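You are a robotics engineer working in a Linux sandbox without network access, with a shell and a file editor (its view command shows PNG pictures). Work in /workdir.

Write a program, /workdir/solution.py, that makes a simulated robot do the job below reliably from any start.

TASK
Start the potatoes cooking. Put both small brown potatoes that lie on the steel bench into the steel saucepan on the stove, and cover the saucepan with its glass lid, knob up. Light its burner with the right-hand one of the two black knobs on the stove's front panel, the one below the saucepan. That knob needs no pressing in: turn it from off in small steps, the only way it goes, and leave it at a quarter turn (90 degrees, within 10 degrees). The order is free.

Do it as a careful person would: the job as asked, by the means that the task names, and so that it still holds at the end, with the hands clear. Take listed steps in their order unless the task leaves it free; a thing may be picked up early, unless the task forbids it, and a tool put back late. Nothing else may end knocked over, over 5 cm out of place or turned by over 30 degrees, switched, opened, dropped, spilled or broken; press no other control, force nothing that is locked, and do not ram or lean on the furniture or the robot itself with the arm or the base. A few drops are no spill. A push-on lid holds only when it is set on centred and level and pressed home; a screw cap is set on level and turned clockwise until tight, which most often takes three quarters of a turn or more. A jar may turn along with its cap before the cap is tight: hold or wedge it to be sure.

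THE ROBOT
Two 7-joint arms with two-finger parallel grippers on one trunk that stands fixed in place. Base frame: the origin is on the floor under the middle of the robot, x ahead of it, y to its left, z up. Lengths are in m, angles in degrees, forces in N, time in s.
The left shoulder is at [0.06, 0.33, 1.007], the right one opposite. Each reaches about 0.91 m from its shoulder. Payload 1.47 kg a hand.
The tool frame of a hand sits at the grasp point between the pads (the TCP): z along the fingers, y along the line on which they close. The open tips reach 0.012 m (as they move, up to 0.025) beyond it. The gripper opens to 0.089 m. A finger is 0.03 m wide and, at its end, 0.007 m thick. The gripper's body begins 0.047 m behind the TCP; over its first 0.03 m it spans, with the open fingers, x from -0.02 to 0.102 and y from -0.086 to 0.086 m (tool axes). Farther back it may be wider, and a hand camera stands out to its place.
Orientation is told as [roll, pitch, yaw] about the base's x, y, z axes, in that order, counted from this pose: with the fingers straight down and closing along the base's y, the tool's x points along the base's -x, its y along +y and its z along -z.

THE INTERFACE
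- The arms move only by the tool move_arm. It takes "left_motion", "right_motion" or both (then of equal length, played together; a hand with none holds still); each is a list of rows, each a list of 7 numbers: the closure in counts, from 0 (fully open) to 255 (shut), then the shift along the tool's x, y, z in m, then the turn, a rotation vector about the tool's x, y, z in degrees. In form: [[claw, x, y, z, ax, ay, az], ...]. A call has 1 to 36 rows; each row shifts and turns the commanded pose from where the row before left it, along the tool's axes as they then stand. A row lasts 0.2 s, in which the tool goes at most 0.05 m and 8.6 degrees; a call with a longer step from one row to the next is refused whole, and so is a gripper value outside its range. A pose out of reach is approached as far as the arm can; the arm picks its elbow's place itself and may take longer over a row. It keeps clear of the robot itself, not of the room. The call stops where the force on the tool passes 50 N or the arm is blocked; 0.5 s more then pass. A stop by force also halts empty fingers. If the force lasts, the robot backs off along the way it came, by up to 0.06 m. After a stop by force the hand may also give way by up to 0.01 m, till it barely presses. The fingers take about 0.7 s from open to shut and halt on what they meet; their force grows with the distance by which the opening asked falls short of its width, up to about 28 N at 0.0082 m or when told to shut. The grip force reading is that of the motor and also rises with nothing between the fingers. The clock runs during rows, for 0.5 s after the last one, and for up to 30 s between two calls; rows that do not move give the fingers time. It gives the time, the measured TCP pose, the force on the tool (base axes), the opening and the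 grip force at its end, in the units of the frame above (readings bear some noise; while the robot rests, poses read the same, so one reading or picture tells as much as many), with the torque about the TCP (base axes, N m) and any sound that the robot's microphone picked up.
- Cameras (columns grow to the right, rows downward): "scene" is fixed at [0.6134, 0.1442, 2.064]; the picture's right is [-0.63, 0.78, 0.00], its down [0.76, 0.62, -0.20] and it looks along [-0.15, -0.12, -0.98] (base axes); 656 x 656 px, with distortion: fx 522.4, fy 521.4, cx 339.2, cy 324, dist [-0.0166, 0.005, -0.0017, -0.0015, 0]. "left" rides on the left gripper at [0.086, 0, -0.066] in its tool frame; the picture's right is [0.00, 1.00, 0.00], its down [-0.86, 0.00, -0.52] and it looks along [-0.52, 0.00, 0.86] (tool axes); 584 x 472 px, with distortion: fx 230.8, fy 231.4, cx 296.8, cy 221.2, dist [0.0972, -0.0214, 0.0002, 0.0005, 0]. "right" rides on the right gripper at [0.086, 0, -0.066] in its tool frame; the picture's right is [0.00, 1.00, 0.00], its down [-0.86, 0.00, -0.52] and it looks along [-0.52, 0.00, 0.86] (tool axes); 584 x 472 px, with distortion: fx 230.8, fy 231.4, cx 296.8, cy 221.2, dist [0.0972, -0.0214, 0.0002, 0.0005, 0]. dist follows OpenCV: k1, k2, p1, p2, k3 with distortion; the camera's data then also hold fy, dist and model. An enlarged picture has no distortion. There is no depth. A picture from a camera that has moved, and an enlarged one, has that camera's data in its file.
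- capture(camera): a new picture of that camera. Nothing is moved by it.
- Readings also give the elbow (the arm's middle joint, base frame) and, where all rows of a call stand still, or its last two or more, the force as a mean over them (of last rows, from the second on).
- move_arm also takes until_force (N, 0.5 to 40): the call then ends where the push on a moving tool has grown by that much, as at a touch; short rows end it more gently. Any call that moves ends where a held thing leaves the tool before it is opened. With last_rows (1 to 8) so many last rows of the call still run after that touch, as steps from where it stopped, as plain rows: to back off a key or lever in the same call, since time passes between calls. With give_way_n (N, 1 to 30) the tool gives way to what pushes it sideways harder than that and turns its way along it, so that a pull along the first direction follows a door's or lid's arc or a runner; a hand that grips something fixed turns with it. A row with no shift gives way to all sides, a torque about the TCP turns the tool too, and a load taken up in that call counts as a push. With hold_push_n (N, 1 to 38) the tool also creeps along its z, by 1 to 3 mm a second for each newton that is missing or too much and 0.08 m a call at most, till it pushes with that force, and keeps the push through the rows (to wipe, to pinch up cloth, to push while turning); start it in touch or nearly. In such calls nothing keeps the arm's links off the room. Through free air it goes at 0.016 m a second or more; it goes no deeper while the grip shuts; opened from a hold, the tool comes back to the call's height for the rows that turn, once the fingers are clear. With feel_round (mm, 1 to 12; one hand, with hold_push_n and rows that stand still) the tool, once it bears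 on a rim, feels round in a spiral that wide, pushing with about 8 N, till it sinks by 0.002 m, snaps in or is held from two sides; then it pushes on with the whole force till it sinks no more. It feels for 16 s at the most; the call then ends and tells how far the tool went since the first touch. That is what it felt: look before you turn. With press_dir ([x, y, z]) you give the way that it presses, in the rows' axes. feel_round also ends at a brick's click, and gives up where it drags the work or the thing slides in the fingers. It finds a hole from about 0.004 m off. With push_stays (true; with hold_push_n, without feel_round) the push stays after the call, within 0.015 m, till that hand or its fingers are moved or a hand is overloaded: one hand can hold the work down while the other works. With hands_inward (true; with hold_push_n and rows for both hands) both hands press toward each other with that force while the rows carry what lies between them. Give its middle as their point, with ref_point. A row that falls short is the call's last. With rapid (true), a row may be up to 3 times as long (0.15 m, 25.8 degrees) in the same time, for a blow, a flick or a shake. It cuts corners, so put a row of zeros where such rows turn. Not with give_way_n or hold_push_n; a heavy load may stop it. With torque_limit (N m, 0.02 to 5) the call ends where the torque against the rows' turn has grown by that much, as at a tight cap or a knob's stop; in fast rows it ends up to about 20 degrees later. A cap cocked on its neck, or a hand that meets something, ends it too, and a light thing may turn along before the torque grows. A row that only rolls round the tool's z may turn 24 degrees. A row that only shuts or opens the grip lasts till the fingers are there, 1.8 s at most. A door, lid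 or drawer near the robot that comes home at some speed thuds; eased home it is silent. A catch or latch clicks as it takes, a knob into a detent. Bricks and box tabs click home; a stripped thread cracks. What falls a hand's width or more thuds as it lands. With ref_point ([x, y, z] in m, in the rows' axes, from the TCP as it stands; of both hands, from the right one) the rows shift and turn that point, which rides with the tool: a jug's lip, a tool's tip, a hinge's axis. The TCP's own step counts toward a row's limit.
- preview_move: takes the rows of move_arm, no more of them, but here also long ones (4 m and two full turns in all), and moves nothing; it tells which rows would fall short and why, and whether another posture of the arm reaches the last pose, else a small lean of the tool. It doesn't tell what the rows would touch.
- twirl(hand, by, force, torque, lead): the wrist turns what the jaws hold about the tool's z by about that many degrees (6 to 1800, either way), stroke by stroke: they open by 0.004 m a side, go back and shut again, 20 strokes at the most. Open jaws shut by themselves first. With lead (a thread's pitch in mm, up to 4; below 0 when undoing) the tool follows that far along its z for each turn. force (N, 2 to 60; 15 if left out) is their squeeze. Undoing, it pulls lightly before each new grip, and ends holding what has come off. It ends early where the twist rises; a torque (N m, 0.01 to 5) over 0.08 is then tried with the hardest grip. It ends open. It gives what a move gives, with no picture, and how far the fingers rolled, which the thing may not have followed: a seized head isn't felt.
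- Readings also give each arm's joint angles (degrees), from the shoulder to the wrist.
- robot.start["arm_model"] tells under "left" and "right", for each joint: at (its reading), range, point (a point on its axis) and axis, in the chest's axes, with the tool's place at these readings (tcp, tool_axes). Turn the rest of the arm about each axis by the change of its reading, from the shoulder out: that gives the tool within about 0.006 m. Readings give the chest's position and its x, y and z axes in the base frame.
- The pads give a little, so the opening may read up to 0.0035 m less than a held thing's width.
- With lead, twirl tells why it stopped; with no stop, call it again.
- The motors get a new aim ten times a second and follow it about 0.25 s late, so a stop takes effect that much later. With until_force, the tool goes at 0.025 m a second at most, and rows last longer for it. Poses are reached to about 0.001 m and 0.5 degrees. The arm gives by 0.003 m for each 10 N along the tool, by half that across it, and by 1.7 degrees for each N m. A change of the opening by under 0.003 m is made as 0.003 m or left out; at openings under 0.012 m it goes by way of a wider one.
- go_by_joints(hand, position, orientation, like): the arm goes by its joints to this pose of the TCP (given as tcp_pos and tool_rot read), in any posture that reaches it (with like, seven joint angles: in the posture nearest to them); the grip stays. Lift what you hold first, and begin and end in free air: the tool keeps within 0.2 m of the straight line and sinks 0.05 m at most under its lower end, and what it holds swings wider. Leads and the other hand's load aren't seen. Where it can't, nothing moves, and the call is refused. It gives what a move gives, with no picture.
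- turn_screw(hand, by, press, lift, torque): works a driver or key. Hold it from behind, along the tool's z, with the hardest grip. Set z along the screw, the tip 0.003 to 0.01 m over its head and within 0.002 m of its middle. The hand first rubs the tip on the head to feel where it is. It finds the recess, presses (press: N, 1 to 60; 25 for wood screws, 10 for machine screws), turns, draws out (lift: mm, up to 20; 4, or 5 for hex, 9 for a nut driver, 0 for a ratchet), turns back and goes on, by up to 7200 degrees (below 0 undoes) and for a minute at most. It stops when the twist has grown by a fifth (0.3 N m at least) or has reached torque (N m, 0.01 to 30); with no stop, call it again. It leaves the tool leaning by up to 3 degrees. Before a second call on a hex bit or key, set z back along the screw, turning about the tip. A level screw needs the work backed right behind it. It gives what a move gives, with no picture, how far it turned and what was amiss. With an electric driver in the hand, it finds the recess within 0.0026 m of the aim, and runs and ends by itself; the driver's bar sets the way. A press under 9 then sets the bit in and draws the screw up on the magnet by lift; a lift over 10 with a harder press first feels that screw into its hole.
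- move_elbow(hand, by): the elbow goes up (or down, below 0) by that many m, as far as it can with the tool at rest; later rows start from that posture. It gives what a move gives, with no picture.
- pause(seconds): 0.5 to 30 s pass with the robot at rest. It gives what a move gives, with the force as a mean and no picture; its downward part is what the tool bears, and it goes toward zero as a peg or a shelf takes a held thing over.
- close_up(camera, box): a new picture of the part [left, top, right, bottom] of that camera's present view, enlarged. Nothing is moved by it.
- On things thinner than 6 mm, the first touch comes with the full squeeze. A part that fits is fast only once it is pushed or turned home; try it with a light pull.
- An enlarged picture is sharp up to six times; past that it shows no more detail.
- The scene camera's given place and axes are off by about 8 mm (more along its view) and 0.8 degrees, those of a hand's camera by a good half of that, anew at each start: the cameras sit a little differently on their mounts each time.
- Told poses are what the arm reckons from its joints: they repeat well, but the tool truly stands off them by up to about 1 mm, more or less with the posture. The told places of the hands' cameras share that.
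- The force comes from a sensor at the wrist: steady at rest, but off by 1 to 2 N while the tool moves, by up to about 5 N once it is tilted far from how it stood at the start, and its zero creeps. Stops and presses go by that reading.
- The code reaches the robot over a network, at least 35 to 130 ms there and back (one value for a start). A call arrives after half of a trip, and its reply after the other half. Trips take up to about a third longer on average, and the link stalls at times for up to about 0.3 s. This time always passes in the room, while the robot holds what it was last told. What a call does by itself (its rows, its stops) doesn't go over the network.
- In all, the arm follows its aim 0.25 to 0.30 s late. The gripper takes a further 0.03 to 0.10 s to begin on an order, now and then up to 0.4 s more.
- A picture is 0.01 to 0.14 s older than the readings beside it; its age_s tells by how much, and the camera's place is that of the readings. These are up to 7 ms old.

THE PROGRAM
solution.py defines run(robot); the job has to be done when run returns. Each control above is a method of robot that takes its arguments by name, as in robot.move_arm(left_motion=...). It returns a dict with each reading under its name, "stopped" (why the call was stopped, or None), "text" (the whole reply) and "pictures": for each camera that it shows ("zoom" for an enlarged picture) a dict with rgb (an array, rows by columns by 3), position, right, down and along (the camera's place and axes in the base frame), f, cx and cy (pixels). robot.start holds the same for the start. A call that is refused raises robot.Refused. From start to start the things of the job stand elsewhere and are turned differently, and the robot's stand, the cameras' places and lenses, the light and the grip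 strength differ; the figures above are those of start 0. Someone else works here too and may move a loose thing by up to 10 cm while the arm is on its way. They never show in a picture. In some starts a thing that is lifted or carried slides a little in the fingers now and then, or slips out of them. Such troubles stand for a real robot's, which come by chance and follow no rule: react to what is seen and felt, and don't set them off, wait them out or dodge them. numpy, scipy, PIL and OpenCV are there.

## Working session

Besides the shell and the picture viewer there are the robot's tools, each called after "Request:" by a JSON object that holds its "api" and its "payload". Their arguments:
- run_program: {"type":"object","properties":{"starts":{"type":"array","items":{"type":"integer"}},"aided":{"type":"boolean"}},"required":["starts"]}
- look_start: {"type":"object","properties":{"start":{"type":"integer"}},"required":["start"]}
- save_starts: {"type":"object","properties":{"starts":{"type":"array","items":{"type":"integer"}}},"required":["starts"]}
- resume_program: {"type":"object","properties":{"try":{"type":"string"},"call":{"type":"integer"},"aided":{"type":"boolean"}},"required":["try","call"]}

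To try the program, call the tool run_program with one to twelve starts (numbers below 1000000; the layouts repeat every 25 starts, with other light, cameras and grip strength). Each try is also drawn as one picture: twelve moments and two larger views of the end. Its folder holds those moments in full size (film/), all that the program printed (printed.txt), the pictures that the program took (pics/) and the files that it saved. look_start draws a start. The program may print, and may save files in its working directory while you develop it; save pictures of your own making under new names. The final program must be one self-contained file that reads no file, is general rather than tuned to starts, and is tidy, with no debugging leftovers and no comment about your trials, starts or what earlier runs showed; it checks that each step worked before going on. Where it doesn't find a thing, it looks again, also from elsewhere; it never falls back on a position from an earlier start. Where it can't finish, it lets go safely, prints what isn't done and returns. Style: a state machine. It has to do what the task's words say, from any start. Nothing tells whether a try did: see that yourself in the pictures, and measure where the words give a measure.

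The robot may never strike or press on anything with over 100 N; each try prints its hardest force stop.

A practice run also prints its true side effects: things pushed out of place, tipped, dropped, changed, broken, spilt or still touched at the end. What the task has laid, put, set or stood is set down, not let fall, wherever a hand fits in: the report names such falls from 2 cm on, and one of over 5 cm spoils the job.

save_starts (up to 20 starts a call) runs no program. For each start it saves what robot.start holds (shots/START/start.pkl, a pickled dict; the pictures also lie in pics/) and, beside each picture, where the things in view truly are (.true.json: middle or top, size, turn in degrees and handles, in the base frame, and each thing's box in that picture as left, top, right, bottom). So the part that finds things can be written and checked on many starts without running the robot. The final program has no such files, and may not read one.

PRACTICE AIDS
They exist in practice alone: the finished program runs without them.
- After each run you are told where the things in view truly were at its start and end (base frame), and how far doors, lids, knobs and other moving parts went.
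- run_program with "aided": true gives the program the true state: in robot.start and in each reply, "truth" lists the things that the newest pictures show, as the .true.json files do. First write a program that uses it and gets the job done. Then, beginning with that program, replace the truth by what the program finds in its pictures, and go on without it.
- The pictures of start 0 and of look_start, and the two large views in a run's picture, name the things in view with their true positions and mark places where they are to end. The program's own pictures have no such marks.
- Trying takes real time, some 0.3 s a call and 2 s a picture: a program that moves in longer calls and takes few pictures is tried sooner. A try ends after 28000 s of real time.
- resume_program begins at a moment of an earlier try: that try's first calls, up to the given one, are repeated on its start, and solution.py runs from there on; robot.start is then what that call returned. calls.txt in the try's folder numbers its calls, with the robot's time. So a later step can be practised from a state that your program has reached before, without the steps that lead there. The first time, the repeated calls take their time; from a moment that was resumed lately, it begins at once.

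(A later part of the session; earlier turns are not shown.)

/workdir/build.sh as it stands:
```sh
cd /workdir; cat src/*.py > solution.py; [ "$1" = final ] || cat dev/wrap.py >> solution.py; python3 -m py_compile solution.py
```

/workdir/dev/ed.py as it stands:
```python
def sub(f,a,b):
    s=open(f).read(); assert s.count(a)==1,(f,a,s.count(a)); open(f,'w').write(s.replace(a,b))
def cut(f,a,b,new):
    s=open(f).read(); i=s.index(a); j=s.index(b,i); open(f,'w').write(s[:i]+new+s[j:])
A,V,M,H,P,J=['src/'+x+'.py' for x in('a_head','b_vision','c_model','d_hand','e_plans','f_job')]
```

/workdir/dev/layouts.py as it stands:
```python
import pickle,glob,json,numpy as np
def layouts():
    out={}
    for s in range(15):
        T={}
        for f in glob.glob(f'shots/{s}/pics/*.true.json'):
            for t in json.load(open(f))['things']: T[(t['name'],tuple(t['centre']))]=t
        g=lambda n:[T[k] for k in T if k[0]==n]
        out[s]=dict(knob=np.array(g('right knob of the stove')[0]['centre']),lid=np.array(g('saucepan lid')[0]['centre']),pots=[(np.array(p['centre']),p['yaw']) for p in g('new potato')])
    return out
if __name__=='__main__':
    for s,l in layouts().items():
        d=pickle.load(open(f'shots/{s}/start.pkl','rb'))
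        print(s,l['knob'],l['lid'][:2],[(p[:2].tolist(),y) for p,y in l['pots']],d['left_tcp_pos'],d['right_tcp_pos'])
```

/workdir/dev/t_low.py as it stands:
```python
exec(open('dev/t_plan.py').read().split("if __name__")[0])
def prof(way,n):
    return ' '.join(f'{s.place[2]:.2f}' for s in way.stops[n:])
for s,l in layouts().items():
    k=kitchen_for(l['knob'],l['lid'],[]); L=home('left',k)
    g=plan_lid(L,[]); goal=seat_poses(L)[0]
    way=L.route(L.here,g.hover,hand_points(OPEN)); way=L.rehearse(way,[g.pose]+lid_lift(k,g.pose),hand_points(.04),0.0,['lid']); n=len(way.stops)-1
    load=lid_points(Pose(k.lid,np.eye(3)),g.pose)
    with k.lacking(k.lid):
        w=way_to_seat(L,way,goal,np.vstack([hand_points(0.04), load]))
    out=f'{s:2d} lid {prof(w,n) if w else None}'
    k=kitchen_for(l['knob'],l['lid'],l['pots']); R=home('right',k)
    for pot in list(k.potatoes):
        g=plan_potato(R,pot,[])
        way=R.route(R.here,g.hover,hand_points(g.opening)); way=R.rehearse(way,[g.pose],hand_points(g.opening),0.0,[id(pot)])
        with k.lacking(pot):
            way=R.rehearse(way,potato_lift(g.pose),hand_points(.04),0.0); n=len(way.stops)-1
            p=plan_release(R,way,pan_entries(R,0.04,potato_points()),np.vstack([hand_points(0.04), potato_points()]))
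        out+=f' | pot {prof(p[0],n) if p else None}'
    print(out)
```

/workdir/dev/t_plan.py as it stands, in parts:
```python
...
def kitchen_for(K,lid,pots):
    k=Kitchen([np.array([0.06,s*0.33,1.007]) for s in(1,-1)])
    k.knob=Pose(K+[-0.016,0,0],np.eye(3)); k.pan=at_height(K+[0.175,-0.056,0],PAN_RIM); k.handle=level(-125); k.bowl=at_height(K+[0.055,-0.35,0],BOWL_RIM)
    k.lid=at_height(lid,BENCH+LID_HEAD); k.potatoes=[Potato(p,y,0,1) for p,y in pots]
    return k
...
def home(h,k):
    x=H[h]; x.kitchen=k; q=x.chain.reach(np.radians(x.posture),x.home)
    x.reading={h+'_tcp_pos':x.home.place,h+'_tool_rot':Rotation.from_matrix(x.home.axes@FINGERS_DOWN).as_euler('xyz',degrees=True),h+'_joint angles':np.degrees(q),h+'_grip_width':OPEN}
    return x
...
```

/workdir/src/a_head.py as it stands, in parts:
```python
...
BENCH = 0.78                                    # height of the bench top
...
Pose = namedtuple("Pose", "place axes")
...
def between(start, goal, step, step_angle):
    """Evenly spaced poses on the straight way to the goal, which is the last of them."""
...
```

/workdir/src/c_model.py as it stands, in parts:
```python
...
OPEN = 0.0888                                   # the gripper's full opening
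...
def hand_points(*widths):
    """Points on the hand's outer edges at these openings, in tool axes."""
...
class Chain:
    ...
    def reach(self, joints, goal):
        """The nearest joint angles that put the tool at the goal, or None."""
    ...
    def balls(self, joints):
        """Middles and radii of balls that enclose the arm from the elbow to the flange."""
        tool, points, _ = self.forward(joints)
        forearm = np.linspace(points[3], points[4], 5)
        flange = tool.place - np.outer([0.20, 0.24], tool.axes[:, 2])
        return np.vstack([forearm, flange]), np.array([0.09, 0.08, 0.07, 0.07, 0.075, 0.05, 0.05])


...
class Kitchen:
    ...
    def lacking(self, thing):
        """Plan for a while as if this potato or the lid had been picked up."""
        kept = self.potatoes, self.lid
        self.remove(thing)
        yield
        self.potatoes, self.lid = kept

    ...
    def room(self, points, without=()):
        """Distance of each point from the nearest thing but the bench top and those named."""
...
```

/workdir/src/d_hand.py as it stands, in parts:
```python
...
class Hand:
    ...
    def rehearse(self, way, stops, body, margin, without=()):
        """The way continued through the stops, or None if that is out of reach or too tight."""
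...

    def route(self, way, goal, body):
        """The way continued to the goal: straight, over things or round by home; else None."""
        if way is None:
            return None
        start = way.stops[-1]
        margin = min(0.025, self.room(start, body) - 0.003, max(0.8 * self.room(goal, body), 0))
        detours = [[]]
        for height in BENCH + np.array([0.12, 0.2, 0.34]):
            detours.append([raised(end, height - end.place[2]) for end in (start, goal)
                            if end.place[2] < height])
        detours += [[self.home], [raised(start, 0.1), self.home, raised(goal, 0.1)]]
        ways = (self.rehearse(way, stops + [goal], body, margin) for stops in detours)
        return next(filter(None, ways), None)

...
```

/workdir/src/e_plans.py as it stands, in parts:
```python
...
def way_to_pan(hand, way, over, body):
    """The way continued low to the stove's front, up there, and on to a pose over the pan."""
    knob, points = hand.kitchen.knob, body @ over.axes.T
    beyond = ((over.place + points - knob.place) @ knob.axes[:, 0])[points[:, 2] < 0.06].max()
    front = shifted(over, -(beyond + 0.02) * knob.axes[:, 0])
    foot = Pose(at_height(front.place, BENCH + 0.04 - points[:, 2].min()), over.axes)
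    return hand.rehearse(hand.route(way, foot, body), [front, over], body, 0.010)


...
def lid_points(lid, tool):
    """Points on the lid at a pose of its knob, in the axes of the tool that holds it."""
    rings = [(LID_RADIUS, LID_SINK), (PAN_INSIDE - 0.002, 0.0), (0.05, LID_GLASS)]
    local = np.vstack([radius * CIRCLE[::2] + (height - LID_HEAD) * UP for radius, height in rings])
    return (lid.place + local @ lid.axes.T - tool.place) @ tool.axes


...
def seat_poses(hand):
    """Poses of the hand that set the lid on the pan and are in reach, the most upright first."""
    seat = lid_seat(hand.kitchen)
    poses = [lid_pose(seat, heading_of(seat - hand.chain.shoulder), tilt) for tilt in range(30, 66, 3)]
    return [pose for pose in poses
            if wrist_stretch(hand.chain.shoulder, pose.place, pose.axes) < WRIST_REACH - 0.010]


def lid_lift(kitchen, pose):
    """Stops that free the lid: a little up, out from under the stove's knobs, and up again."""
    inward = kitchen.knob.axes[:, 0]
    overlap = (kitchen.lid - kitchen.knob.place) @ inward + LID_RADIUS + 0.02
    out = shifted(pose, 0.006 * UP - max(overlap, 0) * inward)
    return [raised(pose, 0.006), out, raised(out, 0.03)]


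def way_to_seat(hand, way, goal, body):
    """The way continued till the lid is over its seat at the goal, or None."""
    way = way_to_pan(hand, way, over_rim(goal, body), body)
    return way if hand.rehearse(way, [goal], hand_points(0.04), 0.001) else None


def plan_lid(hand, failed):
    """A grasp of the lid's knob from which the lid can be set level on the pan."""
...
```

```bash
cd /workdir && cat > dev/t_low2.py <<'EOF'
exec(open('dev/t_plan.py').read().split("if __name__")[0])
for s,l in list(layouts().items())[:6]:
    k=kitchen_for(l['knob'],l['lid'],[]); L=home('left',k)
    g=plan_lid(L,[]); goal=seat_poses(L)[0]
    way=L.route(L.here,g.hover,hand_points(OPEN)); way=L.rehearse(way,[g.pose]+lid_lift(k,g.pose),hand_points(.04),0.0,['lid']); n=len(way.stops)-1
    load=lid_points(Pose(k.lid,np.eye(3)),g.pose); body=np.vstack([hand_points(0.04), load])
    with k.lacking(k.lid):
        w=way_to_seat(L,way,goal,body)
        foot=w.stops[-3]; q=way.joints; out=[]
        for p in between(way.stops[-1],foot,0.03,12):
            q2=L.chain.reach(q,p)
            if q2 is None: out.append('X'); continue
            q=q2; b,r=L.chain.balls(q)
            out.append(f'{L.room(p,body)*1000:.0f}/{(np.minimum(k.room(b),b[:,2]-BENCH)-r).min()*1000:.0f}')
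        print(s,way.stops[-1].place,foot.place,f'{L.room(way.stops[-1],body)*1000:.0f}',' '.join(out))
EOF
time python3 dev/t_low2.py
```

```text
0 [0.496 0.467 0.88 ] [ 0.497 -0.004  0.884] 36 36/62 29/53 22/46 20/41 20/37 24/35 35/36 38/37 38/41 38/45 39/51 34/55 25/64 21/74 24/84 32/88
1 [0.432 0.298 0.88 ] [ 0.446 -0.104  0.884] 36 34/26 32/28 31/30 34/34 37/38 38/43 38/50 38/57 39/65 37/74 25/82 22/86 23/92 33/98
2 [0.398 0.414 0.88 ] [ 0.398 -0.055  0.884] 36 36/-2 28/-12 22/-20 20/-24 20/-25 25/-23 37/-18 38/-10 38/1 39/15 39/30 34/43 23/53 20/66 22/84 32/96
3 [0.438 0.256 0.88 ] [ 0.447 -0.055  0.884] 31 36/13 37/16 37/22 37/31 38/37 38/45 35/55 25/81 22/88 23/93 32/99
4 [0.485 0.236 0.879] [ 0.494 -0.103  0.883] 28 28/51 33/54 37/57 37/62 38/68 38/75 38/78 35/82 25/87 21/93 24/99 31/107
5 [0.448 0.166 0.88 ] [ 0.448 -0.005  0.884] 36 37/44 33/49 23/57 20/68 23/84 32/95
real	0m14.257s
user	0m14.155s
sys	0m0.312s
```

```bash
cd /workdir && cat > /tmp/e.py <<'EOF'
exec(open('dev/ed.py').read())
sub(H,'''    def route(self, way, goal, body):''','''    def route(self, way, goal, body, margin=0.025):''')
sub(H,'''margin = min(0.025, self.room(start, body)''','''margin = min(margin, self.room(start, body)''')
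sub(P,'''hand.route(way, foot, body), [front''','''hand.route(way, foot, body, 0.015), [front''')
EOF
python3 /tmp/e.py && sh build.sh && sed -i 's/^for s,l in layouts().items():/for s,l in layouts().items():\n    if len(sys.argv)>1 and str(s) not in sys.argv: continue/' dev/t_low.py && nproc && (for s in "0 1 2 3" "4 5 6 7" "8 9 10 11" "12 13 14"; do OMP_NUM_THREADS=1 python3 dev/t_low.py $s > /tmp/low_${s// /_}.txt & done; wait; cat /tmp/low_*.txt | sort -n)
```

```text
2
 0 lid 0.88 0.88 1.09 1.09 | pot 0.85 0.85 1.06 1.06 | pot 0.85 0.85 1.06 1.06
 1 lid 0.88 0.88 1.09 1.09 | pot 0.85 0.85 1.06 1.06 | pot 0.85 0.85 1.06 1.06
 2 lid 0.88 0.98 0.98 0.88 1.09 1.09 | pot 0.85 0.85 1.06 1.06 | pot 0.84 0.85 1.06 1.06
 3 lid 0.88 0.88 1.09 1.09 | pot 0.85 0.85 1.06 1.06 | pot 0.85 0.85 1.06 1.06
 4 lid 0.88 0.88 1.09 1.09 | pot 0.84 0.85 1.06 1.06 | pot 0.85 0.85 1.06 1.06
 5 lid 0.88 0.88 1.09 1.09 | pot 0.85 0.85 1.06 1.06 | pot 0.85 0.85 1.06 1.06
 6 lid 0.88 0.98 0.98 0.88 1.09 1.09 | pot 0.84 0.85 1.06 1.06 | pot 0.84 0.90 0.90 0.85 1.06 1.06
 7 lid 0.88 0.98 0.98 0.88 1.09 1.09 | pot 0.85 0.85 1.06 1.06 | pot 0.85 1.12 1.12 0.85 1.06 1.06
 8 lid 0.88 0.88 1.09 1.09 | pot 0.85 0.85 1.06 1.06 | pot 0.84 0.85 1.06 1.06
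 9 lid 0.88 0.98 0.98 0.88 1.09 1.09 | pot 0.84 0.85 1.06 1.06 | pot 0.84 0.90 0.90 0.85 1.06 1.06
10 lid 0.88 0.88 1.09 1.09 | pot 0.85 0.90 0.90 0.85 1.06 1.06 | pot 0.85 0.85 1.06 1.06
11 lid 0.88 0.90 0.90 0.88 1.09 1.09 | pot 0.85 0.85 1.06 1.06 | pot 0.85 0.85 1.06 1.06
12 lid 0.88 0.88 1.09 1.09 | pot 0.85 0.85 1.06 1.06 | pot 0.84 0.85 1.06 1.06
13 lid 0.88 0.88 1.09 1.09 | pot 0.85 0.85 1.06 1.06 | pot 0.85 0.85 1.06 1.06
14 lid 0.88 0.98 0.98 0.88 1.09 1.09 | pot 0.85 0.90 0.90 0.85 1.06 1.06 | pot 0.85 1.12 1.12 0.85 1.06 1.06
```

Request:
{"api": "run_program", "payload": {"starts": [25,27,28,30,31,32,34,35,36,37,38,39], "aided": true}}

```text
start 25: the program ran to its end; ended at 252 s after 107 calls; force stops 0; side effects: none; picture: runs/012_start25/film.png
truly, at the start (base frame, m): new potato middle [0.396, -0.081, 0.796], turned -127.0 degrees; saucepan middle [0.752, -0.074, 0.967], turned -125.0 degrees; new potato middle [0.398, -0.306, 0.796], turned -76.0 degrees; saucepan lid middle [0.502, 0.465, 0.809], turned 52.0 degrees; right knob of the stove middle [0.625, 0.05, 0.832], turned to 0.0 degrees (shut 0.0, open 160.0)
truly, at the end (base frame, m): new potato middle [0.803, -0.017, 0.945], turned -98.0 degrees; saucepan middle [0.752, -0.074, 0.967], turned -125.0 degrees; new potato middle [0.85, 0.007, 0.943], turned -141.0 degrees; saucepan lid middle [0.799, -0.006, 1.034], turned 42.0 degrees; right knob of the stove middle [0.625, 0.05, 0.832], turned to 89.5 degrees (shut 0.0, open 160.0); chip of garlic middle [0.652, -0.28, 0.797], turned 166.0 degrees; left knob of the stove middle [0.625, 0.34, 0.832], turned to 0.0 degrees (shut 0.0, open 160.0); chip of garlic middle [0.649, -0.299, 0.794], turned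 -61.0 degrees; piece of spring onion middle [0.663, -0.28, 0.793], turned 148.0 degrees; piece of spring onion middle [0.665, -0.289, 0.797], turned 53.0 degrees; wooden wok spatula middle [0.746, 0.289, 0.998], turned -106.0 degrees; piece of spring onion middle [0.673, -0.273, 0.792], turned -64.0 degrees; white bowl with a dark rim middle [0.68, -0.3, 0.81], turned -90.0 degrees; chip of garlic middle [0.653, -0.316, 0.794], turned -31.0 degrees; chip of garlic middle [0.657, -0.303, 0.79], turned -94.0 degrees; piece of spring onion middle [0.665, -0.306, 0.796], turned -26.0 degrees
truly, parts that move: right knob of the stove turns from 0 (shut) to 160 (open) degrees: 0 at the start, 0 to 89.9 on the way, 89.5 at the end; left knob of the stove turns from 0 (shut) to 160 (open) degrees: 0 at the start, 0 to 0 on the way, 0 at the end
All done.

start 27: the program ran to its end; ended at 292 s after 136 calls; force stops 0; side effects: none; picture: runs/012_start27/film.png
truly, at the start (base frame, m): new potato middle [0.27, 0.078, 0.796], turned -105.0 degrees; saucepan middle [0.652, -0.124, 0.967], turned -125.0 degrees; new potato middle [0.332, -0.364, 0.796], turned -42.0 degrees; saucepan lid middle [0.411, 0.413, 0.809], turned 109.0 degrees; right knob of the stove middle [0.525, 0.0, 0.832], turned to 0.0 degrees (shut 0.0, open 160.0); wooden wok spatula middle [0.646, 0.239, 0.998], turned -106.0 degrees; sliver of ginger middle [0.662, 0.264, 0.93], turned -64.0 degrees
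truly, at the end (base frame, m): new potato middle [0.706, -0.066, 0.945], turned -98.0 degrees; saucepan middle [0.652, -0.124, 0.967], turned -125.0 degrees; new potato middle [0.736, -0.024, 0.943], turned 45.0 degrees; saucepan lid middle [0.7, -0.057, 1.033], turned 136.0 degrees; right knob of the stove middle [0.525, 0.0, 0.832], turned to 89.3 degrees (shut 0.0, open 160.0); wooden wok spatula middle [0.646, 0.239, 0.998], turned -106.0 degrees; right pan support middle [0.7, -0.056, 0.898], turned -90.0 degrees; wok middle [0.7, 0.35, 0.969], turned -90.0 degrees; left knob of the stove middle [0.525, 0.29, 0.832], turned to 0.0 degrees (shut 0.0, open 160.0); sliver of ginger middle [0.662, 0.264, 0.93], turned -64.0 degrees; chip of garlic middle [0.552, -0.329, 0.797], turned 166.0 degrees; sliver of ginger middle [0.689, 0.313, 0.923], turned 167.0 degrees; slice of ginger middle [0.702, 0.406, 0.923], turned -25.0 degrees; piece of spring onion middle [0.563, -0.33, 0.793], turned 148.0 degrees; piece of spring onion middle [0.573, -0.323, 0.792], turned -64.0 degrees; piece of spring onion middle [0.565, -0.339, 0.797], turned 53.0 degrees
truly, parts that move: right knob of the stove turns from 0 (shut) to 160 (open) degrees: 0 at the start, 0 to 89.8 on the way, 89.3 at the end; left knob of the stove turns from 0 (shut) to 160 (open) degrees: 0 at the start, 0 to 0 on the way, 0 at the end; top drawer slides from 0 (shut) to 475 (open) mm: 0 at the start, 0 to 0 on the way, 0 at the end; second drawer slides from 0 (shut) to 475 (open) mm: 0 at the start, 0 to 0 on the way, 0 at the end; third drawer slides from 0 (shut) to 475 (open) mm: 0 at the start, 0 to 0 on the way, 0 at the end; right pan cupboard door turns from 0 (shut) to 108 (open) degrees: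 0 at the start, 0 to 0 on the way, 0 at the end
carry_lid: the left arm was stopped: stopped in row 4 (left hand): the held thing left the tool; the commanded pose is now the measured one
take_lid: the lid's knob is not between the fingers
All done.

start 28: the program ran to its end; ended at 239 s after 109 calls; force stops 0; side effects: none; picture: runs/012_start28/film.png
truly, at the start (base frame, m): new potato middle [0.424, -0.046, 0.796], turned -142.0 degrees; saucepan middle [0.702, -0.124, 0.967], turned -125.0 degrees; new potato middle [0.48, -0.381, 0.796], turned 124.0 degrees; saucepan lid middle [0.44, 0.254, 0.809], turned -100.0 degrees; right knob of the stove middle [0.575, 0.0, 0.832], turned to 0.0 degrees (shut 0.0, open 160.0)
truly, at the end (base frame, m): new potato middle [0.785, -0.032, 0.945], turned -120.0 degrees; saucepan middle [0.702, -0.124, 0.967], turned -125.0 degrees; new potato middle [0.761, -0.078, 0.943], turned -113.0 degrees; saucepan lid middle [0.749, -0.056, 1.033], turned -85.0 degrees; right knob of the stove middle [0.575, 0.0, 0.832], turned to 89.3 degrees (shut 0.0, open 160.0); wooden wok spatula middle [0.696, 0.239, 0.998], turned -106.0 degrees; right pan support middle [0.75, -0.056, 0.898], turned -90.0 degrees; left knob of the stove middle [0.575, 0.29, 0.832], turned to 0.0 degrees (shut 0.0, open 160.0); chip of garlic middle [0.602, -0.33, 0.797], turned 166.0 degrees; piece of spring onion middle [0.613, -0.33, 0.793], turned 148.0 degrees; wok middle [0.75, 0.35, 0.969], turned -90.0 degrees; piece of spring onion middle [0.615, -0.339, 0.797], turned 53.0 degrees; piece of spring onion middle [0.623, -0.323, 0.792], turned -64.0 degrees; chip of garlic middle [0.599, -0.349, 0.794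], turned -61.0 degrees; white bowl with a dark rim middle [0.63, -0.35, 0.81], turned -90.0 degrees; piece of spring onion middle [0.632, -0.322, 0.792], turned 40.0 degrees
truly, parts that move: right knob of the stove turns from 0 (shut) to 160 (open) degrees: 0 at the start, 0 to 89.7 on the way, 89.3 at the end; left knob of the stove turns from 0 (shut) to 160 (open) degrees: 0 at the start, 0 to 0 on the way, 0 at the end
All done.

start 30: the program ran to its end; ended at 221 s after 103 calls; force stops 0; side effects: none; picture: runs/012_start30/film.png
truly, at the start (base frame, m): new potato middle [0.407, -0.268, 0.796], turned -48.0 degrees; saucepan middle [0.702, -0.074, 0.967], turned -125.0 degrees; new potato middle [0.497, -0.289, 0.796], turned -71.0 degrees; saucepan lid middle [0.49, 0.165, 0.809], turned -166.0 degrees; right knob of the stove middle [0.575, 0.05, 0.832], turned to 0.0 degrees (shut 0.0, open 160.0)
truly, at the end (base frame, m): new potato middle [0.748, 0.011, 0.945], turned 7.0 degrees; saucepan middle [0.702, -0.074, 0.967], turned -125.0 degrees; new potato middle [0.793, -0.012, 0.943], turned -52.0 degrees; saucepan lid middle [0.749, -0.006, 1.034], turned -162.0 degrees; right knob of the stove middle [0.575, 0.05, 0.832], turned to 89.3 degrees (shut 0.0, open 160.0); wooden wok spatula middle [0.696, 0.289, 0.998], turned -106.0 degrees; left knob of the stove middle [0.575, 0.34, 0.832], turned to 0.0 degrees (shut 0.0, open 160.0); chip of garlic middle [0.602, -0.28, 0.797], turned 166.0 degrees; piece of spring onion middle [0.613, -0.28, 0.793], turned 148.0 degrees; piece of spring onion middle [0.615, -0.289, 0.797], turned 53.0 degrees; chip of garlic middle [0.599, -0.299, 0.794], turned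 -61.0 degrees; white bowl with a dark rim middle [0.63, -0.3, 0.81], turned -90.0 degrees; piece of spring onion middle [0.623, -0.273, 0.792], turned -64.0 degrees; piece of spring onion middle [0.632, -0.272, 0.792], turned 40.0 degrees; piece of spring onion middle [0.615, -0.306, 0.796], turned -26.0 degrees; chip of garlic middle [0.607, -0.303, 0.79], turned -94.0 degrees
truly, parts that move: right knob of the stove turns from 0 (shut) to 160 (open) degrees: 0 at the start, 0 to 90 on the way, 89.3 at the end; left knob of the stove turns from 0 (shut) to 160 (open) degrees: 0 at the start, 0 to 0 on the way, 0 at the end
All done.

start 31: the program ran to its end; ended at 231 s after 102 calls; force stops 0; side effects: none; picture: runs/012_start31/film.png
truly, at the start (base frame, m): new potato middle [0.544, -0.062, 0.796], turned 17.0 degrees; saucepan middle [0.752, -0.124, 0.967], turned -125.0 degrees; new potato middle [0.571, -0.202, 0.796], turned -55.0 degrees; saucepan lid middle [0.452, 0.202, 0.809], turned -28.0 degrees; right knob of the stove middle [0.625, 0.0, 0.832], turned to 0.0 degrees (shut 0.0, open 160.0)
truly, at the end (base frame, m): new potato middle [0.829, -0.034, 0.945], turned 20.0 degrees; saucepan middle [0.752, -0.124, 0.967], turned -125.0 degrees; new potato middle [0.822, -0.089, 0.943], turned 39.0 degrees; saucepan lid middle [0.801, -0.057, 1.034], turned 4.0 degrees; right knob of the stove middle [0.625, 0.0, 0.832], turned to 90.4 degrees (shut 0.0, open 160.0); left knob of the stove middle [0.625, 0.29, 0.832], turned to 0.0 degrees (shut 0.0, open 160.0); right pan support middle [0.8, -0.056, 0.898], turned -90.0 degrees; wooden wok spatula middle [0.746, 0.239, 0.998], turned -106.0 degrees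; piece of spring onion middle [0.663, -0.33, 0.793], turned 148.0 degrees; chip of garlic middle [0.649, -0.349, 0.794], turned -61.0 degrees; piece of spring onion middle [0.665, -0.339, 0.797], turned 53.0 degrees; piece of spring onion middle [0.673, -0.323, 0.792], turned -64.0 degrees
truly, parts that move: right knob of the stove turns from 0 (shut) to 160 (open) degrees: 0 at the start, 0 to 91.3 on the way, 90.4 at the end; left knob of the stove turns from 0 (shut) to 160 (open) degrees: 0 at the start, 0 to 0 on the way, 0 at the end
All done.

start 32: the program ran to its end; ended at 225 s after 102 calls; force stops 0; side effects: none; picture: runs/012_start32/film.png
truly, at the start (base frame, m): new potato middle [0.383, 0.024, 0.796], turned 9.0 degrees; saucepan middle [0.652, -0.074, 0.967], turned -125.0 degrees; new potato middle [0.442, -0.283, 0.796], turned -129.0 degrees; saucepan lid middle [0.426, 0.431, 0.809], turned -176.0 degrees; right knob of the stove middle [0.525, 0.05, 0.832], turned to 0.0 degrees (shut 0.0, open 160.0)
truly, at the end (base frame, m): new potato middle [0.713, -0.015, 0.945], turned 5.0 degrees; saucepan middle [0.652, -0.074, 0.967], turned -125.0 degrees; new potato middle [0.724, 0.03, 0.943], turned -96.0 degrees; saucepan lid middle [0.7, -0.007, 1.033], turned -174.0 degrees; right knob of the stove middle [0.525, 0.05, 0.832], turned to 89.3 degrees (shut 0.0, open 160.0); wooden wok spatula middle [0.646, 0.289, 0.998], turned -106.0 degrees; left knob of the stove middle [0.525, 0.34, 0.832], turned to 0.0 degrees (shut 0.0, open 160.0); wok middle [0.7, 0.4, 0.969], turned -90.0 degrees; sliver of ginger middle [0.662, 0.314, 0.93], turned -64.0 degrees; chip of garlic middle [0.552, -0.279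, 0.797], turned 166.0 degrees; right pan support middle [0.7, -0.006, 0.898], turned -90.0 degrees; piece of spring onion middle [0.563, -0.28, 0.793], turned 148.0 degrees; white bowl with a dark rim middle [0.58, -0.3, 0.81], turned -90.0 degrees; piece of spring onion middle [0.565, -0.289, 0.797], turned 53.0 degrees; piece of spring onion middle [0.573, -0.273, 0.792], turned -64.0 degrees; chip of garlic middle [0.549, -0.299, 0.794], turned -61.0 degrees
truly, parts that move: right knob of the stove turns from 0 (shut) to 160 (open) degrees: 0 at the start, 0 to 89.8 on the way, 89.3 at the end; left knob of the stove turns from 0 (shut) to 160 (open) degrees: 0 at the start, 0 to 0 on the way, 0 at the end
All done.

start 34: the program ran to its end; ended at 231 s after 102 calls; force stops 0; side effects: none; picture: runs/012_start34/film.png
truly, at the start (base frame, m): new potato middle [0.251, -0.087, 0.796], turned 66.0 degrees; saucepan middle [0.652, -0.124, 0.967], turned -125.0 degrees; new potato middle [0.282, -0.423, 0.796], turned 178.0 degrees; saucepan lid middle [0.334, 0.442, 0.809], turned 9.0 degrees; right knob of the stove middle [0.525, 0.0, 0.832], turned to 0.0 degrees (shut 0.0, open 160.0); wooden wok spatula middle [0.646, 0.239, 0.998], turned -106.0 degrees; sliver of ginger middle [0.662, 0.264, 0.93], turned -64.0 degrees; left knob of the stove middle [0.525, 0.29, 0.832], turned to 0.0 degrees (shut 0.0, open 160.0)
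truly, at the end (base frame, m): new potato middle [0.711, -0.082, 0.945], turned 67.0 degrees; saucepan middle [0.652, -0.124, 0.967], turned -125.0 degrees; new potato middle [0.732, -0.04, 0.943], turned -33.0 degrees; saucepan lid middle [0.699, -0.057, 1.034], turned 23.0 degrees; right knob of the stove middle [0.525, 0.0, 0.832], turned to 89.5 degrees (shut 0.0, open 160.0); wooden wok spatula middle [0.646, 0.239, 0.998], turned -106.0 degrees; right pan support middle [0.7, -0.056, 0.898], turned -90.0 degrees; wok middle [0.7, 0.35, 0.969], turned -90.0 degrees; left knob of the stove middle [0.525, 0.29, 0.832], turned to 0.0 degrees (shut 0.0, open 160.0); sliver of ginger middle [0.662, 0.264, 0.93], turned -64.0 degrees; chip of garlic middle [0.552, -0.329, 0.797], turned 166.0 degrees; sliver of ginger middle [0.689, 0.313, 0.923], turned 167.0 degrees; slice of ginger middle [0.702, 0.406, 0.923], turned -25.0 degrees; piece of spring onion middle [0.563, -0.33, 0.793], turned 148.0 degrees; piece of spring onion middle [0.573, -0.323, 0.792], turned -64.0 degrees; piece of spring onion middle [0.565, -0.339, 0.797], turned 53.0 degrees
truly, parts that move: right knob of the stove turns from 0 (shut) to 160 (open) degrees: 0 at the start, 0 to 90 on the way, 89.5 at the end; left knob of the stove turns from 0 (shut) to 160 (open) degrees: 0 at the start, 0 to 0 on the way, 0 at the end
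All done.

start 35: the program ran to its end; ended at 230 s after 105 calls; force stops 0; side effects: none; picture: runs/012_start35/film.png
truly, at the start (base frame, m): new potato middle [0.466, -0.078, 0.796], turned 61.0 degrees; saucepan middle [0.752, -0.174, 0.967], turned -125.0 degrees; new potato middle [0.537, -0.409, 0.796], turned 129.0 degrees; saucepan lid middle [0.525, 0.345, 0.809], turned -173.0 degrees; right knob of the stove middle [0.625, -0.05, 0.832], turned to 0.0 degrees (shut 0.0, open 160.0)
truly, at the end (base frame, m): new potato middle [0.83, -0.135, 0.945], turned 86.0 degrees; saucepan middle [0.752, -0.174, 0.967], turned -125.0 degrees; new potato middle [0.845, -0.078, 0.943], turned -142.0 degrees; saucepan lid middle [0.799, -0.106, 1.033], turned 125.0 degrees; right knob of the stove middle [0.625, -0.05, 0.832], turned to 89.5 degrees (shut 0.0, open 160.0); right pan support middle [0.8, -0.106, 0.898], turned -90.0 degrees; left knob of the stove middle [0.625, 0.24, 0.832], turned to 0.0 degrees (shut 0.0, open 160.0)
truly, parts that move: right knob of the stove turns from 0 (shut) to 160 (open) degrees: 0 at the start, 0 to 89.7 on the way, 89.5 at the end; left knob of the stove turns from 0 (shut) to 160 (open) degrees: 0 at the start, 0 to 0 on the way, 0 at the end
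All done.

start 36: the program ran to its end; ended at 229 s after 105 calls; force stops 0; side effects: none; picture: runs/012_start36/film.png
truly, at the start (base frame, m): new potato middle [0.34, -0.243, 0.796], turned -58.0 degrees; saucepan middle [0.702, -0.174, 0.967], turned -125.0 degrees; new potato middle [0.447, -0.482, 0.796], turned -138.0 degrees; saucepan lid middle [0.459, 0.157, 0.809], turned 163.0 degrees; right knob of the stove middle [0.575, -0.05, 0.832], turned to 0.0 degrees (shut 0.0, open 160.0)
truly, at the end (base frame, m): new potato middle [0.743, -0.093, 0.945], turned -1.0 degrees; saucepan middle [0.702, -0.174, 0.967], turned -125.0 degrees; new potato middle [0.788, -0.101, 0.943], turned 113.0 degrees; saucepan lid middle [0.749, -0.107, 1.034], turned 176.0 degrees; right knob of the stove middle [0.575, -0.05, 0.832], turned to 89.9 degrees (shut 0.0, open 160.0); right pan support middle [0.75, -0.106, 0.898], turned -90.0 degrees; wooden wok spatula middle [0.696, 0.189, 0.998], turned -106.0 degrees; left knob of the stove middle [0.575, 0.24, 0.832], turned to 0.0 degrees (shut 0.0, open 160.0); wok middle [0.75, 0.3, 0.969], turned -90.0 degrees; chip of garlic middle [0.602, -0.379, 0.797], turned 166.0 degrees; piece of spring onion middle [0.613, -0.38, 0.793], turned 148.0 degrees; piece of spring onion middle [0.623, -0.373, 0.792], turned -64.0 degrees; slice of ginger middle [0.752, 0.356, 0.923], turned -25.0 degrees; piece of spring onion middle [0.615, -0.389, 0.797], turned 53.0 degrees; piece of spring onion middle [0.633, -0.372, 0.792], turned 40.0 degrees
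truly, parts that move: right knob of the stove turns from 0 (shut) to 160 (open) degrees: 0 at the start, 0 to 90.6 on the way, 89.9 at the end; left knob of the stove turns from 0 (shut) to 160 (open) degrees: 0 at the start, 0 to 0 on the way, 0 at the end
All done.

start 37: the program ran to its end; ended at 222 s after 102 calls; force stops 0; side effects: none; picture: runs/012_start37/film.png
truly, at the start (base frame, m): new potato middle [0.31, 0.101, 0.796], turned 19.0 degrees; saucepan middle [0.702, -0.074, 0.967], turned -125.0 degrees; new potato middle [0.328, -0.219, 0.796], turned 0.0 degrees; saucepan lid middle [0.489, 0.166, 0.809], turned 21.0 degrees; right knob of the stove middle [0.575, 0.05, 0.832], turned to 0.0 degrees (shut 0.0, open 160.0)
truly, at the end (base frame, m): new potato middle [0.768, -0.024, 0.945], turned 75.0 degrees; saucepan middle [0.702, -0.074, 0.967], turned -125.0 degrees; new potato middle [0.795, 0.023, 0.943], turned 36.0 degrees; saucepan lid middle [0.75, -0.007, 1.033], turned 25.0 degrees; right knob of the stove middle [0.575, 0.05, 0.832], turned to 89.3 degrees (shut 0.0, open 160.0); wooden wok spatula middle [0.696, 0.289, 0.998], turned -106.0 degrees; left knob of the stove middle [0.575, 0.34, 0.832], turned to 0.0 degrees (shut 0.0, open 160.0); chip of garlic middle [0.602, -0.28, 0.797], turned 166.0 degrees; piece of spring onion middle [0.613, -0.28, 0.793], turned 148.0 degrees; piece of spring onion middle [0.615, -0.289, 0.797], turned 53.0 degrees; chip of garlic middle [0.599, -0.299, 0.794], turned -61.0 degrees; white bowl with a dark rim middle [0.63, -0.3, 0.81], turned -90.0 degrees; piece of spring onion middle [0.623, -0.273, 0.792], turned -64.0 degrees; piece of spring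 onion middle [0.632, -0.272, 0.792], turned 40.0 degrees; piece of spring onion middle [0.615, -0.306, 0.796], turned -26.0 degrees; chip of garlic middle [0.607, -0.303, 0.79], turned -94.0 degrees
truly, parts that move: right knob of the stove turns from 0 (shut) to 160 (open) degrees: 0 at the start, 0 to 89.9 on the way, 89.3 at the end; left knob of the stove turns from 0 (shut) to 160 (open) degrees: 0 at the start, 0 to 0 on the way, 0 at the end
All done.

start 38: the program ran to its end; ended at 225 s after 103 calls; force stops 0; side effects: none; picture: runs/012_start38/film.png
truly, at the start (base frame, m): new potato middle [0.335, -0.073, 0.796], turned 65.0 degrees; saucepan middle [0.702, -0.124, 0.967], turned -125.0 degrees; new potato middle [0.38, -0.206, 0.796], turned -50.0 degrees; saucepan lid middle [0.452, 0.206, 0.809], turned 70.0 degrees; right knob of the stove middle [0.575, 0.0, 0.832], turned to 0.0 degrees (shut 0.0, open 160.0)
truly, at the end (base frame, m): new potato middle [0.766, -0.078, 0.945], turned 76.0 degrees; saucepan middle [0.702, -0.124, 0.967], turned -125.0 degrees; new potato middle [0.779, -0.028, 0.943], turned 12.0 degrees; saucepan lid middle [0.751, -0.056, 1.033], turned 86.0 degrees; right knob of the stove middle [0.575, 0.0, 0.832], turned to 89.8 degrees (shut 0.0, open 160.0); wooden wok spatula middle [0.696, 0.239, 0.998], turned -106.0 degrees; right pan support middle [0.75, -0.056, 0.898], turned -90.0 degrees; left knob of the stove middle [0.575, 0.29, 0.832], turned to 0.0 degrees (shut 0.0, open 160.0); chip of garlic middle [0.602, -0.33, 0.797], turned 166.0 degrees; piece of spring onion middle [0.613, -0.33, 0.793], turned 148.0 degrees; wok middle [0.75, 0.35, 0.969], turned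 -90.0 degrees; piece of spring onion middle [0.615, -0.339, 0.797], turned 53.0 degrees; piece of spring onion middle [0.623, -0.323, 0.792], turned -64.0 degrees; chip of garlic middle [0.599, -0.349, 0.794], turned -61.0 degrees; white bowl with a dark rim middle [0.63, -0.35, 0.81], turned -90.0 degrees; piece of spring onion middle [0.632, -0.322, 0.792], turned 40.0 degrees
truly, parts that move: right knob of the stove turns from 0 (shut) to 160 (open) degrees: 0 at the start, 0 to 91 on the way, 89.8 at the end; left knob of the stove turns from 0 (shut) to 160 (open) degrees: 0 at the start, 0 to 0 on the way, 0 at the end
All done.

start 39: the program ran to its end; ended at 251 s after 114 calls; force stops 0; side effects: none; picture: runs/012_start39/film.png
truly, at the start (base frame, m): new potato middle [0.343, 0.04, 0.796], turned 98.0 degrees; saucepan middle [0.652, -0.074, 0.967], turned -125.0 degrees; new potato middle [0.463, -0.333, 0.796], turned 85.0 degrees; saucepan lid middle [0.386, 0.492, 0.809], turned -103.0 degrees; right knob of the stove middle [0.525, 0.05, 0.832], turned to 0.0 degrees (shut 0.0, open 160.0); wooden wok spatula middle [0.646, 0.289, 0.998], turned -106.0 degrees
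truly, at the end (base frame, m): new potato middle [0.741, 0.005, 0.945], turned 5.0 degrees; saucepan middle [0.652, -0.074, 0.967], turned -125.0 degrees; new potato middle [0.692, 0.015, 0.943], turned 25.0 degrees; saucepan lid middle [0.7, -0.005, 1.034], turned -103.0 degrees; right knob of the stove middle [0.525, 0.05, 0.832], turned to 89.5 degrees (shut 0.0, open 160.0); wooden wok spatula middle [0.646, 0.289, 0.998], turned -106.0 degrees; left knob of the stove middle [0.525, 0.34, 0.832], turned to 0.0 degrees (shut 0.0, open 160.0); wok middle [0.7, 0.4, 0.969], turned -90.0 degrees; sliver of ginger middle [0.662, 0.314, 0.93], turned -64.0 degrees; chip of garlic middle [0.552, -0.28, 0.797], turned 166.0 degrees; right pan support middle [0.7, -0.006, 0.898], turned -90.0 degrees; piece of spring onion middle [0.563, -0.28, 0.793], turned 148.0 degrees; white bowl with a dark rim middle [0.58, -0.3, 0.81], turned -90.0 degrees; piece of spring onion middle [0.565, -0.289, 0.797], turned 53.0 degrees; piece of spring onion middle [0.573, -0.273, 0.792], turned -64.0 degrees; chip of garlic middle [0.549, -0.299, 0.794], turned -61.0 degrees
truly, parts that move: right knob of the stove turns from 0 (shut) to 160 (open) degrees: 0 at the start, 0 to 90 on the way, 89.5 at the end; left knob of the stove turns from 0 (shut) to 160 (open) degrees: 0 at the start, 0 to 0 on the way, 0 at the end
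All done.
```

```bash
cd /workdir && awk '/approach_lid/{f=1} f' runs/012_start27/trace.txt | cut -c1-230 | head -75; cat dev/pic.py
```

```text
[67] approach_lid mo l t166.0 p[0.3995 0.4258 0.8989] r[0.0 30.1 150.0] q[17 -39 -48 163 -5 28 -54] F[0.5 0.7 0.8] T[-0.09 0.11 -0.07] w0.089 
[68] approach_lid capture
      # lid [0.414  0.4135 0.8315] 1.2360834
[69] take_lid mo l t167.1 p[0.3957 0.4248 0.8985] r[0.0 30.1 150.1] q[16 -40 -48 164 -6 28 -54] F[0.1 0.0 0.3] T[-0.02 0.03 -0.03] w0.089 
[70] take_lid mo l t170.1 p[0.413 0.4146 0.844] r[0.1 30.1 150.1] q[33 -29 -62 165 1 13 -60] F[0.2 -0.3 -0.2] T[0.01 0.03 0.0] w0.089 
[71] take_lid capture
      # lid fit [-0.001  -0.0003  0.0038] [-0.3451 -0.6902] 1.6815436
[72] take_lid mo l t172.4 p[0.4121 0.4143 0.8446] r[0.0 30.1 150.1] q[33 -29 -62 166 1 13 -60] F[0.1 0.8 0.2] T[-0.11 0.05 -0.07] w0.089 
[73] take_lid mo l t174.1 p[0.4122 0.4142 0.8447] r[0.1 30.1 150.1] q[33 -29 -62 166 1 13 -60] F[0.3 0.7 0.0] T[-0.12 0.09 -0.1] w0.0406 
[74] take_lid mo l t176.1 p[0.3956 0.4136 0.8808] r[-0.1 30.1 150.0] q[18 -37 -49 166 -4 23 -55] F[0.2 0.8 -2.8] T[-0.1 0.06 -0.07] w0.0406 
[75] carry_lid mo l t177.8 p[0.3959 0.4137 0.9688] r[-0.2 30.1 150.0] q[12 -47 -37 159 -5 42 -47] F[0.3 0.4 0.3] T[-0.05 0.06 -0.04] w0.0 STOP stopped in row 4 (left hand): the held thing left the tool; the commanded pose is now t
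[76] make_safe mo l t179.6 p[0.3737 0.4256 1.0151] r[-0.1 30.1 150.0] q[8 -54 -34 154 -5 53 -46] F[0.3 0.7 0.1] T[-0.11 0.06 -0.07] w0.0 
[77] find_lid mo l t182.0 p[0.4205 0.2691 1.1498] r[-0.3 34.8 169.7] q[6 -48 2 140 3 53 -3] F[-0.1 0.6 -0.3] T[-0.09 -0.04 -0.06] w0.0 
[78] find_lid mo l t183.4 p[0.4203 0.27 1.1497] r[-0.1 34.9 169.8] q[6 -48 2 140 3 53 -3] F[-0.2 0.6 0.3] T[-0.09 0.01 -0.05] w0.0883 
[79] find_lid capture
      # lid [0.405  0.4165 0.8315] 0.87448096
[80] sight_pan mo l t189.3 p[0.6057 -0.0299 1.1221] r[0.2 50.0 164.1] q[-5 7 43 106 -45 27 52] F[0.1 0.7 0.3] T[-0.09 0.06 -0.09] w0.0883 
[81] sight_pan capture
      # pan [ 0.7023 -0.0558  1.012 ] 0.47678697
[82] sight_pan mo l t192.8 p[0.4196 0.2703 1.1498] r[0.1 35.2 170.0] q[5 -48 3 140 4 53 -4] F[0.3 0.5 0.7] T[-0.06 0.1 -0.06] w0.0883 
[83] approach_lid mo l t196.2 p[0.3857 0.4271 0.8989] r[0.0 29.9 150.0] q[11 -40 -43 165 -2 30 -58] F[0.7 0.6 0.3] T[-0.08 0.12 -0.08] w0.0883 
[84] approach_lid capture
      # lid [0.403  0.4215 0.8315] 0.82074505
[85] take_lid mo l t197.3 p[0.384 0.4325 0.8991] r[0.0 29.9 150.0] q[10 -40 -44 165 -2 30 -59] F[0.1 0.9 0.3] T[-0.13 0.03 -0.07] w0.0883 
[86] take_lid mo l t200.3 p[0.4014 0.4224 0.8447] r[0.0 29.9 150.0] q[27 -29 -58 166 5 15 -65] F[0.0 0.7 0.1] T[-0.11 0.02 -0.06] w0.0883 
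[87] take_lid capture
      # lid fit [-0.0025 -0.0087  0.0037] [-0.6901 -1.0352] 1.6314416
[88] make_safe mo l t204.6 p[0.3807 0.4347 0.8918] r[-0.1 29.9 149.9] q[10 -39 -45 166 -2 29 -60] F[-0.1 0.5 -0.2] T[-0.09 -0.02 -0.04] w0.0883 
[89] find_lid mo l t207.7 p[0.4205 0.2688 1.1501] r[0.0 35.0 170.0] q[4 -48 4 140 5 53 -4] F[-0.5 0.3 0.1] T[-0.05 -0.06 -0.03] w0.0883 
[90] find_lid capture
      # lid [0.405  0.4165 0.8315] 0.903739
[91] sight_pan mo l t214.4 p[0.6334 0.0147 1.1218] r[-0.1 50.1 133.7] q[27 5 0 106 37 25 -47] F[0.2 0.1 0.6] T[0.03 0.08 -0.01] w0.0883 
[92] sight_pan capture
      # pan [ 0.7013 -0.0583  1.012 ] 0.38608587
[93] sight_pan mo l t218.1 p[0.42 0.2695 1.1499] r[-0.1 35.0 169.9] q[5 -48 3 140 4 53 -4] F[-0.4 0.2 0.0] T[-0.05 -0.04 -0.02] w0.0883 
[94] approach_lid mo l t221.6 p[0.3952 0.4351 0.8996] r[-0.4 30.0 119.8] q[30 -35 -62 151 -1 46 -88] F[0.0 0.2 0.2] T[-0.04 0.02 -0.01] w0.0883 
[95] approach_lid capture
      # lid [0.4005 0.4115 0.8315] 1.2501408
[96] take_lid mo l t222.8 p[0.3905 0.4295 0.8993] r[-0.5 29.9 119.9] q[28 -36 -60 152 -1 46 -86] F[0.1 0.8 0.4] T[-0.09 0.05 -0.04] w0.0883 
[97] take_lid mo l t225.7 p[0.4004 0.4125 0.8444] r[-0.4 29.9 119.9] q[40 -30 -72 156 4 34 -92] F[0.5 0.2 0.4] T[-0.02 0.1 -0.05] w0.0883 
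[98] take_lid capture
      # lid fit [-0.001   0.0012  0.0028] [-1.0353  0.3451] 1.6673666
[99] take_lid mo l t228.6 p[0.3993 0.4135 0.8445] r[-0.4 29.9 119.9] q[40 -30 -72 156 3 34 -92] F[0.2 0.4 0.2] T[-0.06 0.04 -0.03] w0.0883 
[100] take_lid mo l t230.3 p[0.3996 0.4135 0.8446] r[-0.4 29.9 119.8] q[40 -30 -72 156 3 34 -92] F[-0.5 0.6 1.4] T[-0.13 0.26 -0.05] w0.0406 
[101] take_lid mo l t232.1 p[0.3963 0.4132 0.8809] r[-0.4 29.9 119.9] q[32 -34 -62 154 0 41 -87] F[-0.2 0.7 -3.0] T[-0.11 -0.02 -0.02] w0.0406 
[102] carry_lid mo l t240.5 p[0.5358 -0.0576 1.0922] r[-0.2 29.9 148.9] q[11 5 30 102 -11 44 16] F[0.0 -0.1 -2.1] T[0.0 0.05 0.0] w0.0406 
[103] carry_lid mo l t242.4 p[0.7003 -0.0572 1.0917] r[-0.3 29.9 148.8] q[17 37 25 58 -19 58 8] F[-0.5 0.5 -2.6] T[-0.07 -0.04 -0.03] w0.0406 
[104] set_lid capture
      # lid fit [0.0005 0.0005 0.0028] [-0.3451 -0.6902] 1.5895867
[105] set_lid mo l t245.1 p[0.7002 -0.0569 1.0903] r[-0.3 29.9 148.9] q[17 37 25 59 -19 57 8] F[-0.4 0.3 -2.7] T[-0.04 -0.03 -0.01] w0.0406 
[106] set_lid capture
      # lid fit [-0.0002 -0.0005  0.0003] [-0.3451 -0.6902] 1.5934299
[107] set_lid mo l t250.6 p[0.7001 -0.0571 1.0688] r[-0.3 29.9 148.9] q[16 36 25 64 -19 53 9] F[0.1 0.7 -1.5] T[-0.13 -0.02 -0.05] w0.0406 STOP stopped in row 14 (left hand): the force on the tool changed by as much as was asked; 
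      # short 0.007463041125405983
[108] set_lid mo l t251.8 p[0.7004 -0.0572 1.0686] r[-0.3 30.0 148.9] q[16 36 25 64 -19 53 9] F[0.2 0.9 0.1] T[-0.14 0.04 -0.08] w0.089 
[109] set_lid mo l t253.2 p[0.6824 -0.0476 1.123] r[-0.3 30.0 148.9] q[16 32 26 61 -18 59 8] F[0.2 0.9 0.1] T[-0.12 0.04 -0.07] w0.089 
[110] check_lid capture
      # lid fit [0.0013 0.0008 0.003 ] [-0.6902 -0.3451] 1.5728984
[111] change_hands mo l t259.0 p[0.4217 0.2689 1.1509] r[0.1 35.0 170.2] q[0 -48 6 139 9 54 -7] F[0.0 0.5 0.4] T[-0.08 0.04 -0.05] w0.089 
[112] change_hands mo l t261.5 p[0.3817 0.3985 1.171] r[-0.1 24.9 179.8] q[-8 -46 -5 129 2 72 -13] F[0.0 0.2 -0.4] T[-0.05 -0.02 -0.02] w0.089 
[113] change_hands go r t263.0 p[0.45 -0.1495 1.1397] r[0.1 39.9 -159.9] q[58 -42 -23 137 -35 46 31] F[0.1 -0.5 -0.3] T[0.1 -0.02 0.07] w0.089 
[114] check_knob mo r t266.0 p[0.4432 -0.0022 0.8624] r[0.4 77.9 -179.4] q[40 18 22 141 -114 74 157] F[0.7 -0.5 -0.3] T[0.02 -0.02 0.1] w0.089 
[115] check_knob capture
[116] check_knob close_up
      # angle 0.5754899887564879
[117] turn_knob mo r t267.5 p[0.4432 -0.0022 0.8624] r[0.7 77.9 -179.1] q[40 18 22 141 -114 74 157] F[0.9 -0.3 -0.4] T[0.02 -0.02 0.08] w0.0243 
[118] turn_knob mo r t268.5 p[0.4687 -0.0009 0.8423] r[0.7 78.0 -179.1] q[39 24 20 137 -119 75 158] F[0.9 -0.4 -0.6] T[0.03 -0.04 0.1] w0.0243 
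[119] turn_knob mo r t270.3 p[0.493 -0.0012 0.8371] r[0.8 77.9 -179.1] q[38 26 18 134 -122 73 158] F[0.9 -0.6 -0.7] T[0.04 -0.06 0.11] w0.0243 
[120] turn_knob mo r t271.5 p[0.493 -0.0002 0.8374] r[0.4 77.9 -179.3] q[38 26 19 134 -122 73 158] F[1.4 2.2 -0.4] T[0.04 0.0 0.08] w0.009 
[121] turn_knob mo r t272.5 p[0.4931 0.0002 0.8375] r[37.1 74.2 -142.0] q[38 26 18 134 -121 72 148] F[1.1 2.6 -0.6] T[0.06 -0.33 -0.19] w0.0093 
[122] turn_knob mo r t273.5 p[0.493 0.0007 0.838] r[54.0 66.0 -124.0] q[38 25 17 134 -120 70 137] F[1.2 2.7 -0.6] T[0.06 -0.3 -0.23] w0.0096 
[123] turn_knob mo r t274.5 p[0.4929 0.0008 0.8384] r[61.6 56.9 -114.6] q[39 24 17 134 -119 68 126] F[1.0 4.3 -1.5] T[0.07 -0.23 -0.19] w0.0102 
[124] turn_knob mo r t275.6 p[0.4929 0.0008 0.8386] r[65.7 47.4 -108.7] q[39 24 16 134 -119 67 116] F[-0.8 2.9 -0.5] T[0.07 -0.2 -0.19] w0.0109 
[125] turn_knob mo r t276.6 p[0.4931 0.0008 0.8388] r[68.0 38.2 -104.1] q[39 23 16 134 -118 65 105] F[0.1 3.9 -2.4] T[0.07 -0.17 -0.24] w0.0112 
[126] turn_knob mo r t277.6 p[0.4934 0.0009 0.839] r[68.9 28.4 -100.6] q[39 22 15 134 -118 63 94] F[1.7 4.4 -3.2] T[0.07 -0.16 -0.19] w0.0115 
# usage: pic.py run cam idx... -> montage of the pictures returned by these calls
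import sys,pickle,numpy as np,cv2,os
run,cam=sys.argv[1:3]; log=pickle.load(open(run+'/log.pkl','rb')); ims=[]; S=float(os.environ.get('S',1)); C=int(os.environ.get('C',3))
for i in sys.argv[3:]:
    P=log[int(i)][2].get('pictures') or {}
    p=P.get('zoom') or P.get(cam)
    if p is None: print(i,'no picture',list(P)); continue
    im=np.ascontiguousarray(p['rgb'][...,::-1]); k=472/im.shape[0]; im=cv2.resize(im,None,fx=k,fy=k); im=cv2.copyMakeBorder(im,0,0,0,max(0,584-im.shape[1]),0)[:472,:584].copy()
    cv2.putText(im,i,(5,20),0,0.7,(255,0,255),2); ims.append(im)
while len(ims)%C: ims.append(ims[0]*0)
M=np.vstack([np.hstack(ims[j:j+C]) for j in range(0,len(ims),C)])
cv2.imwrite('v/a.png',cv2.resize(M,None,fx=S,fy=S,interpolation=cv2.INTER_AREA))
```

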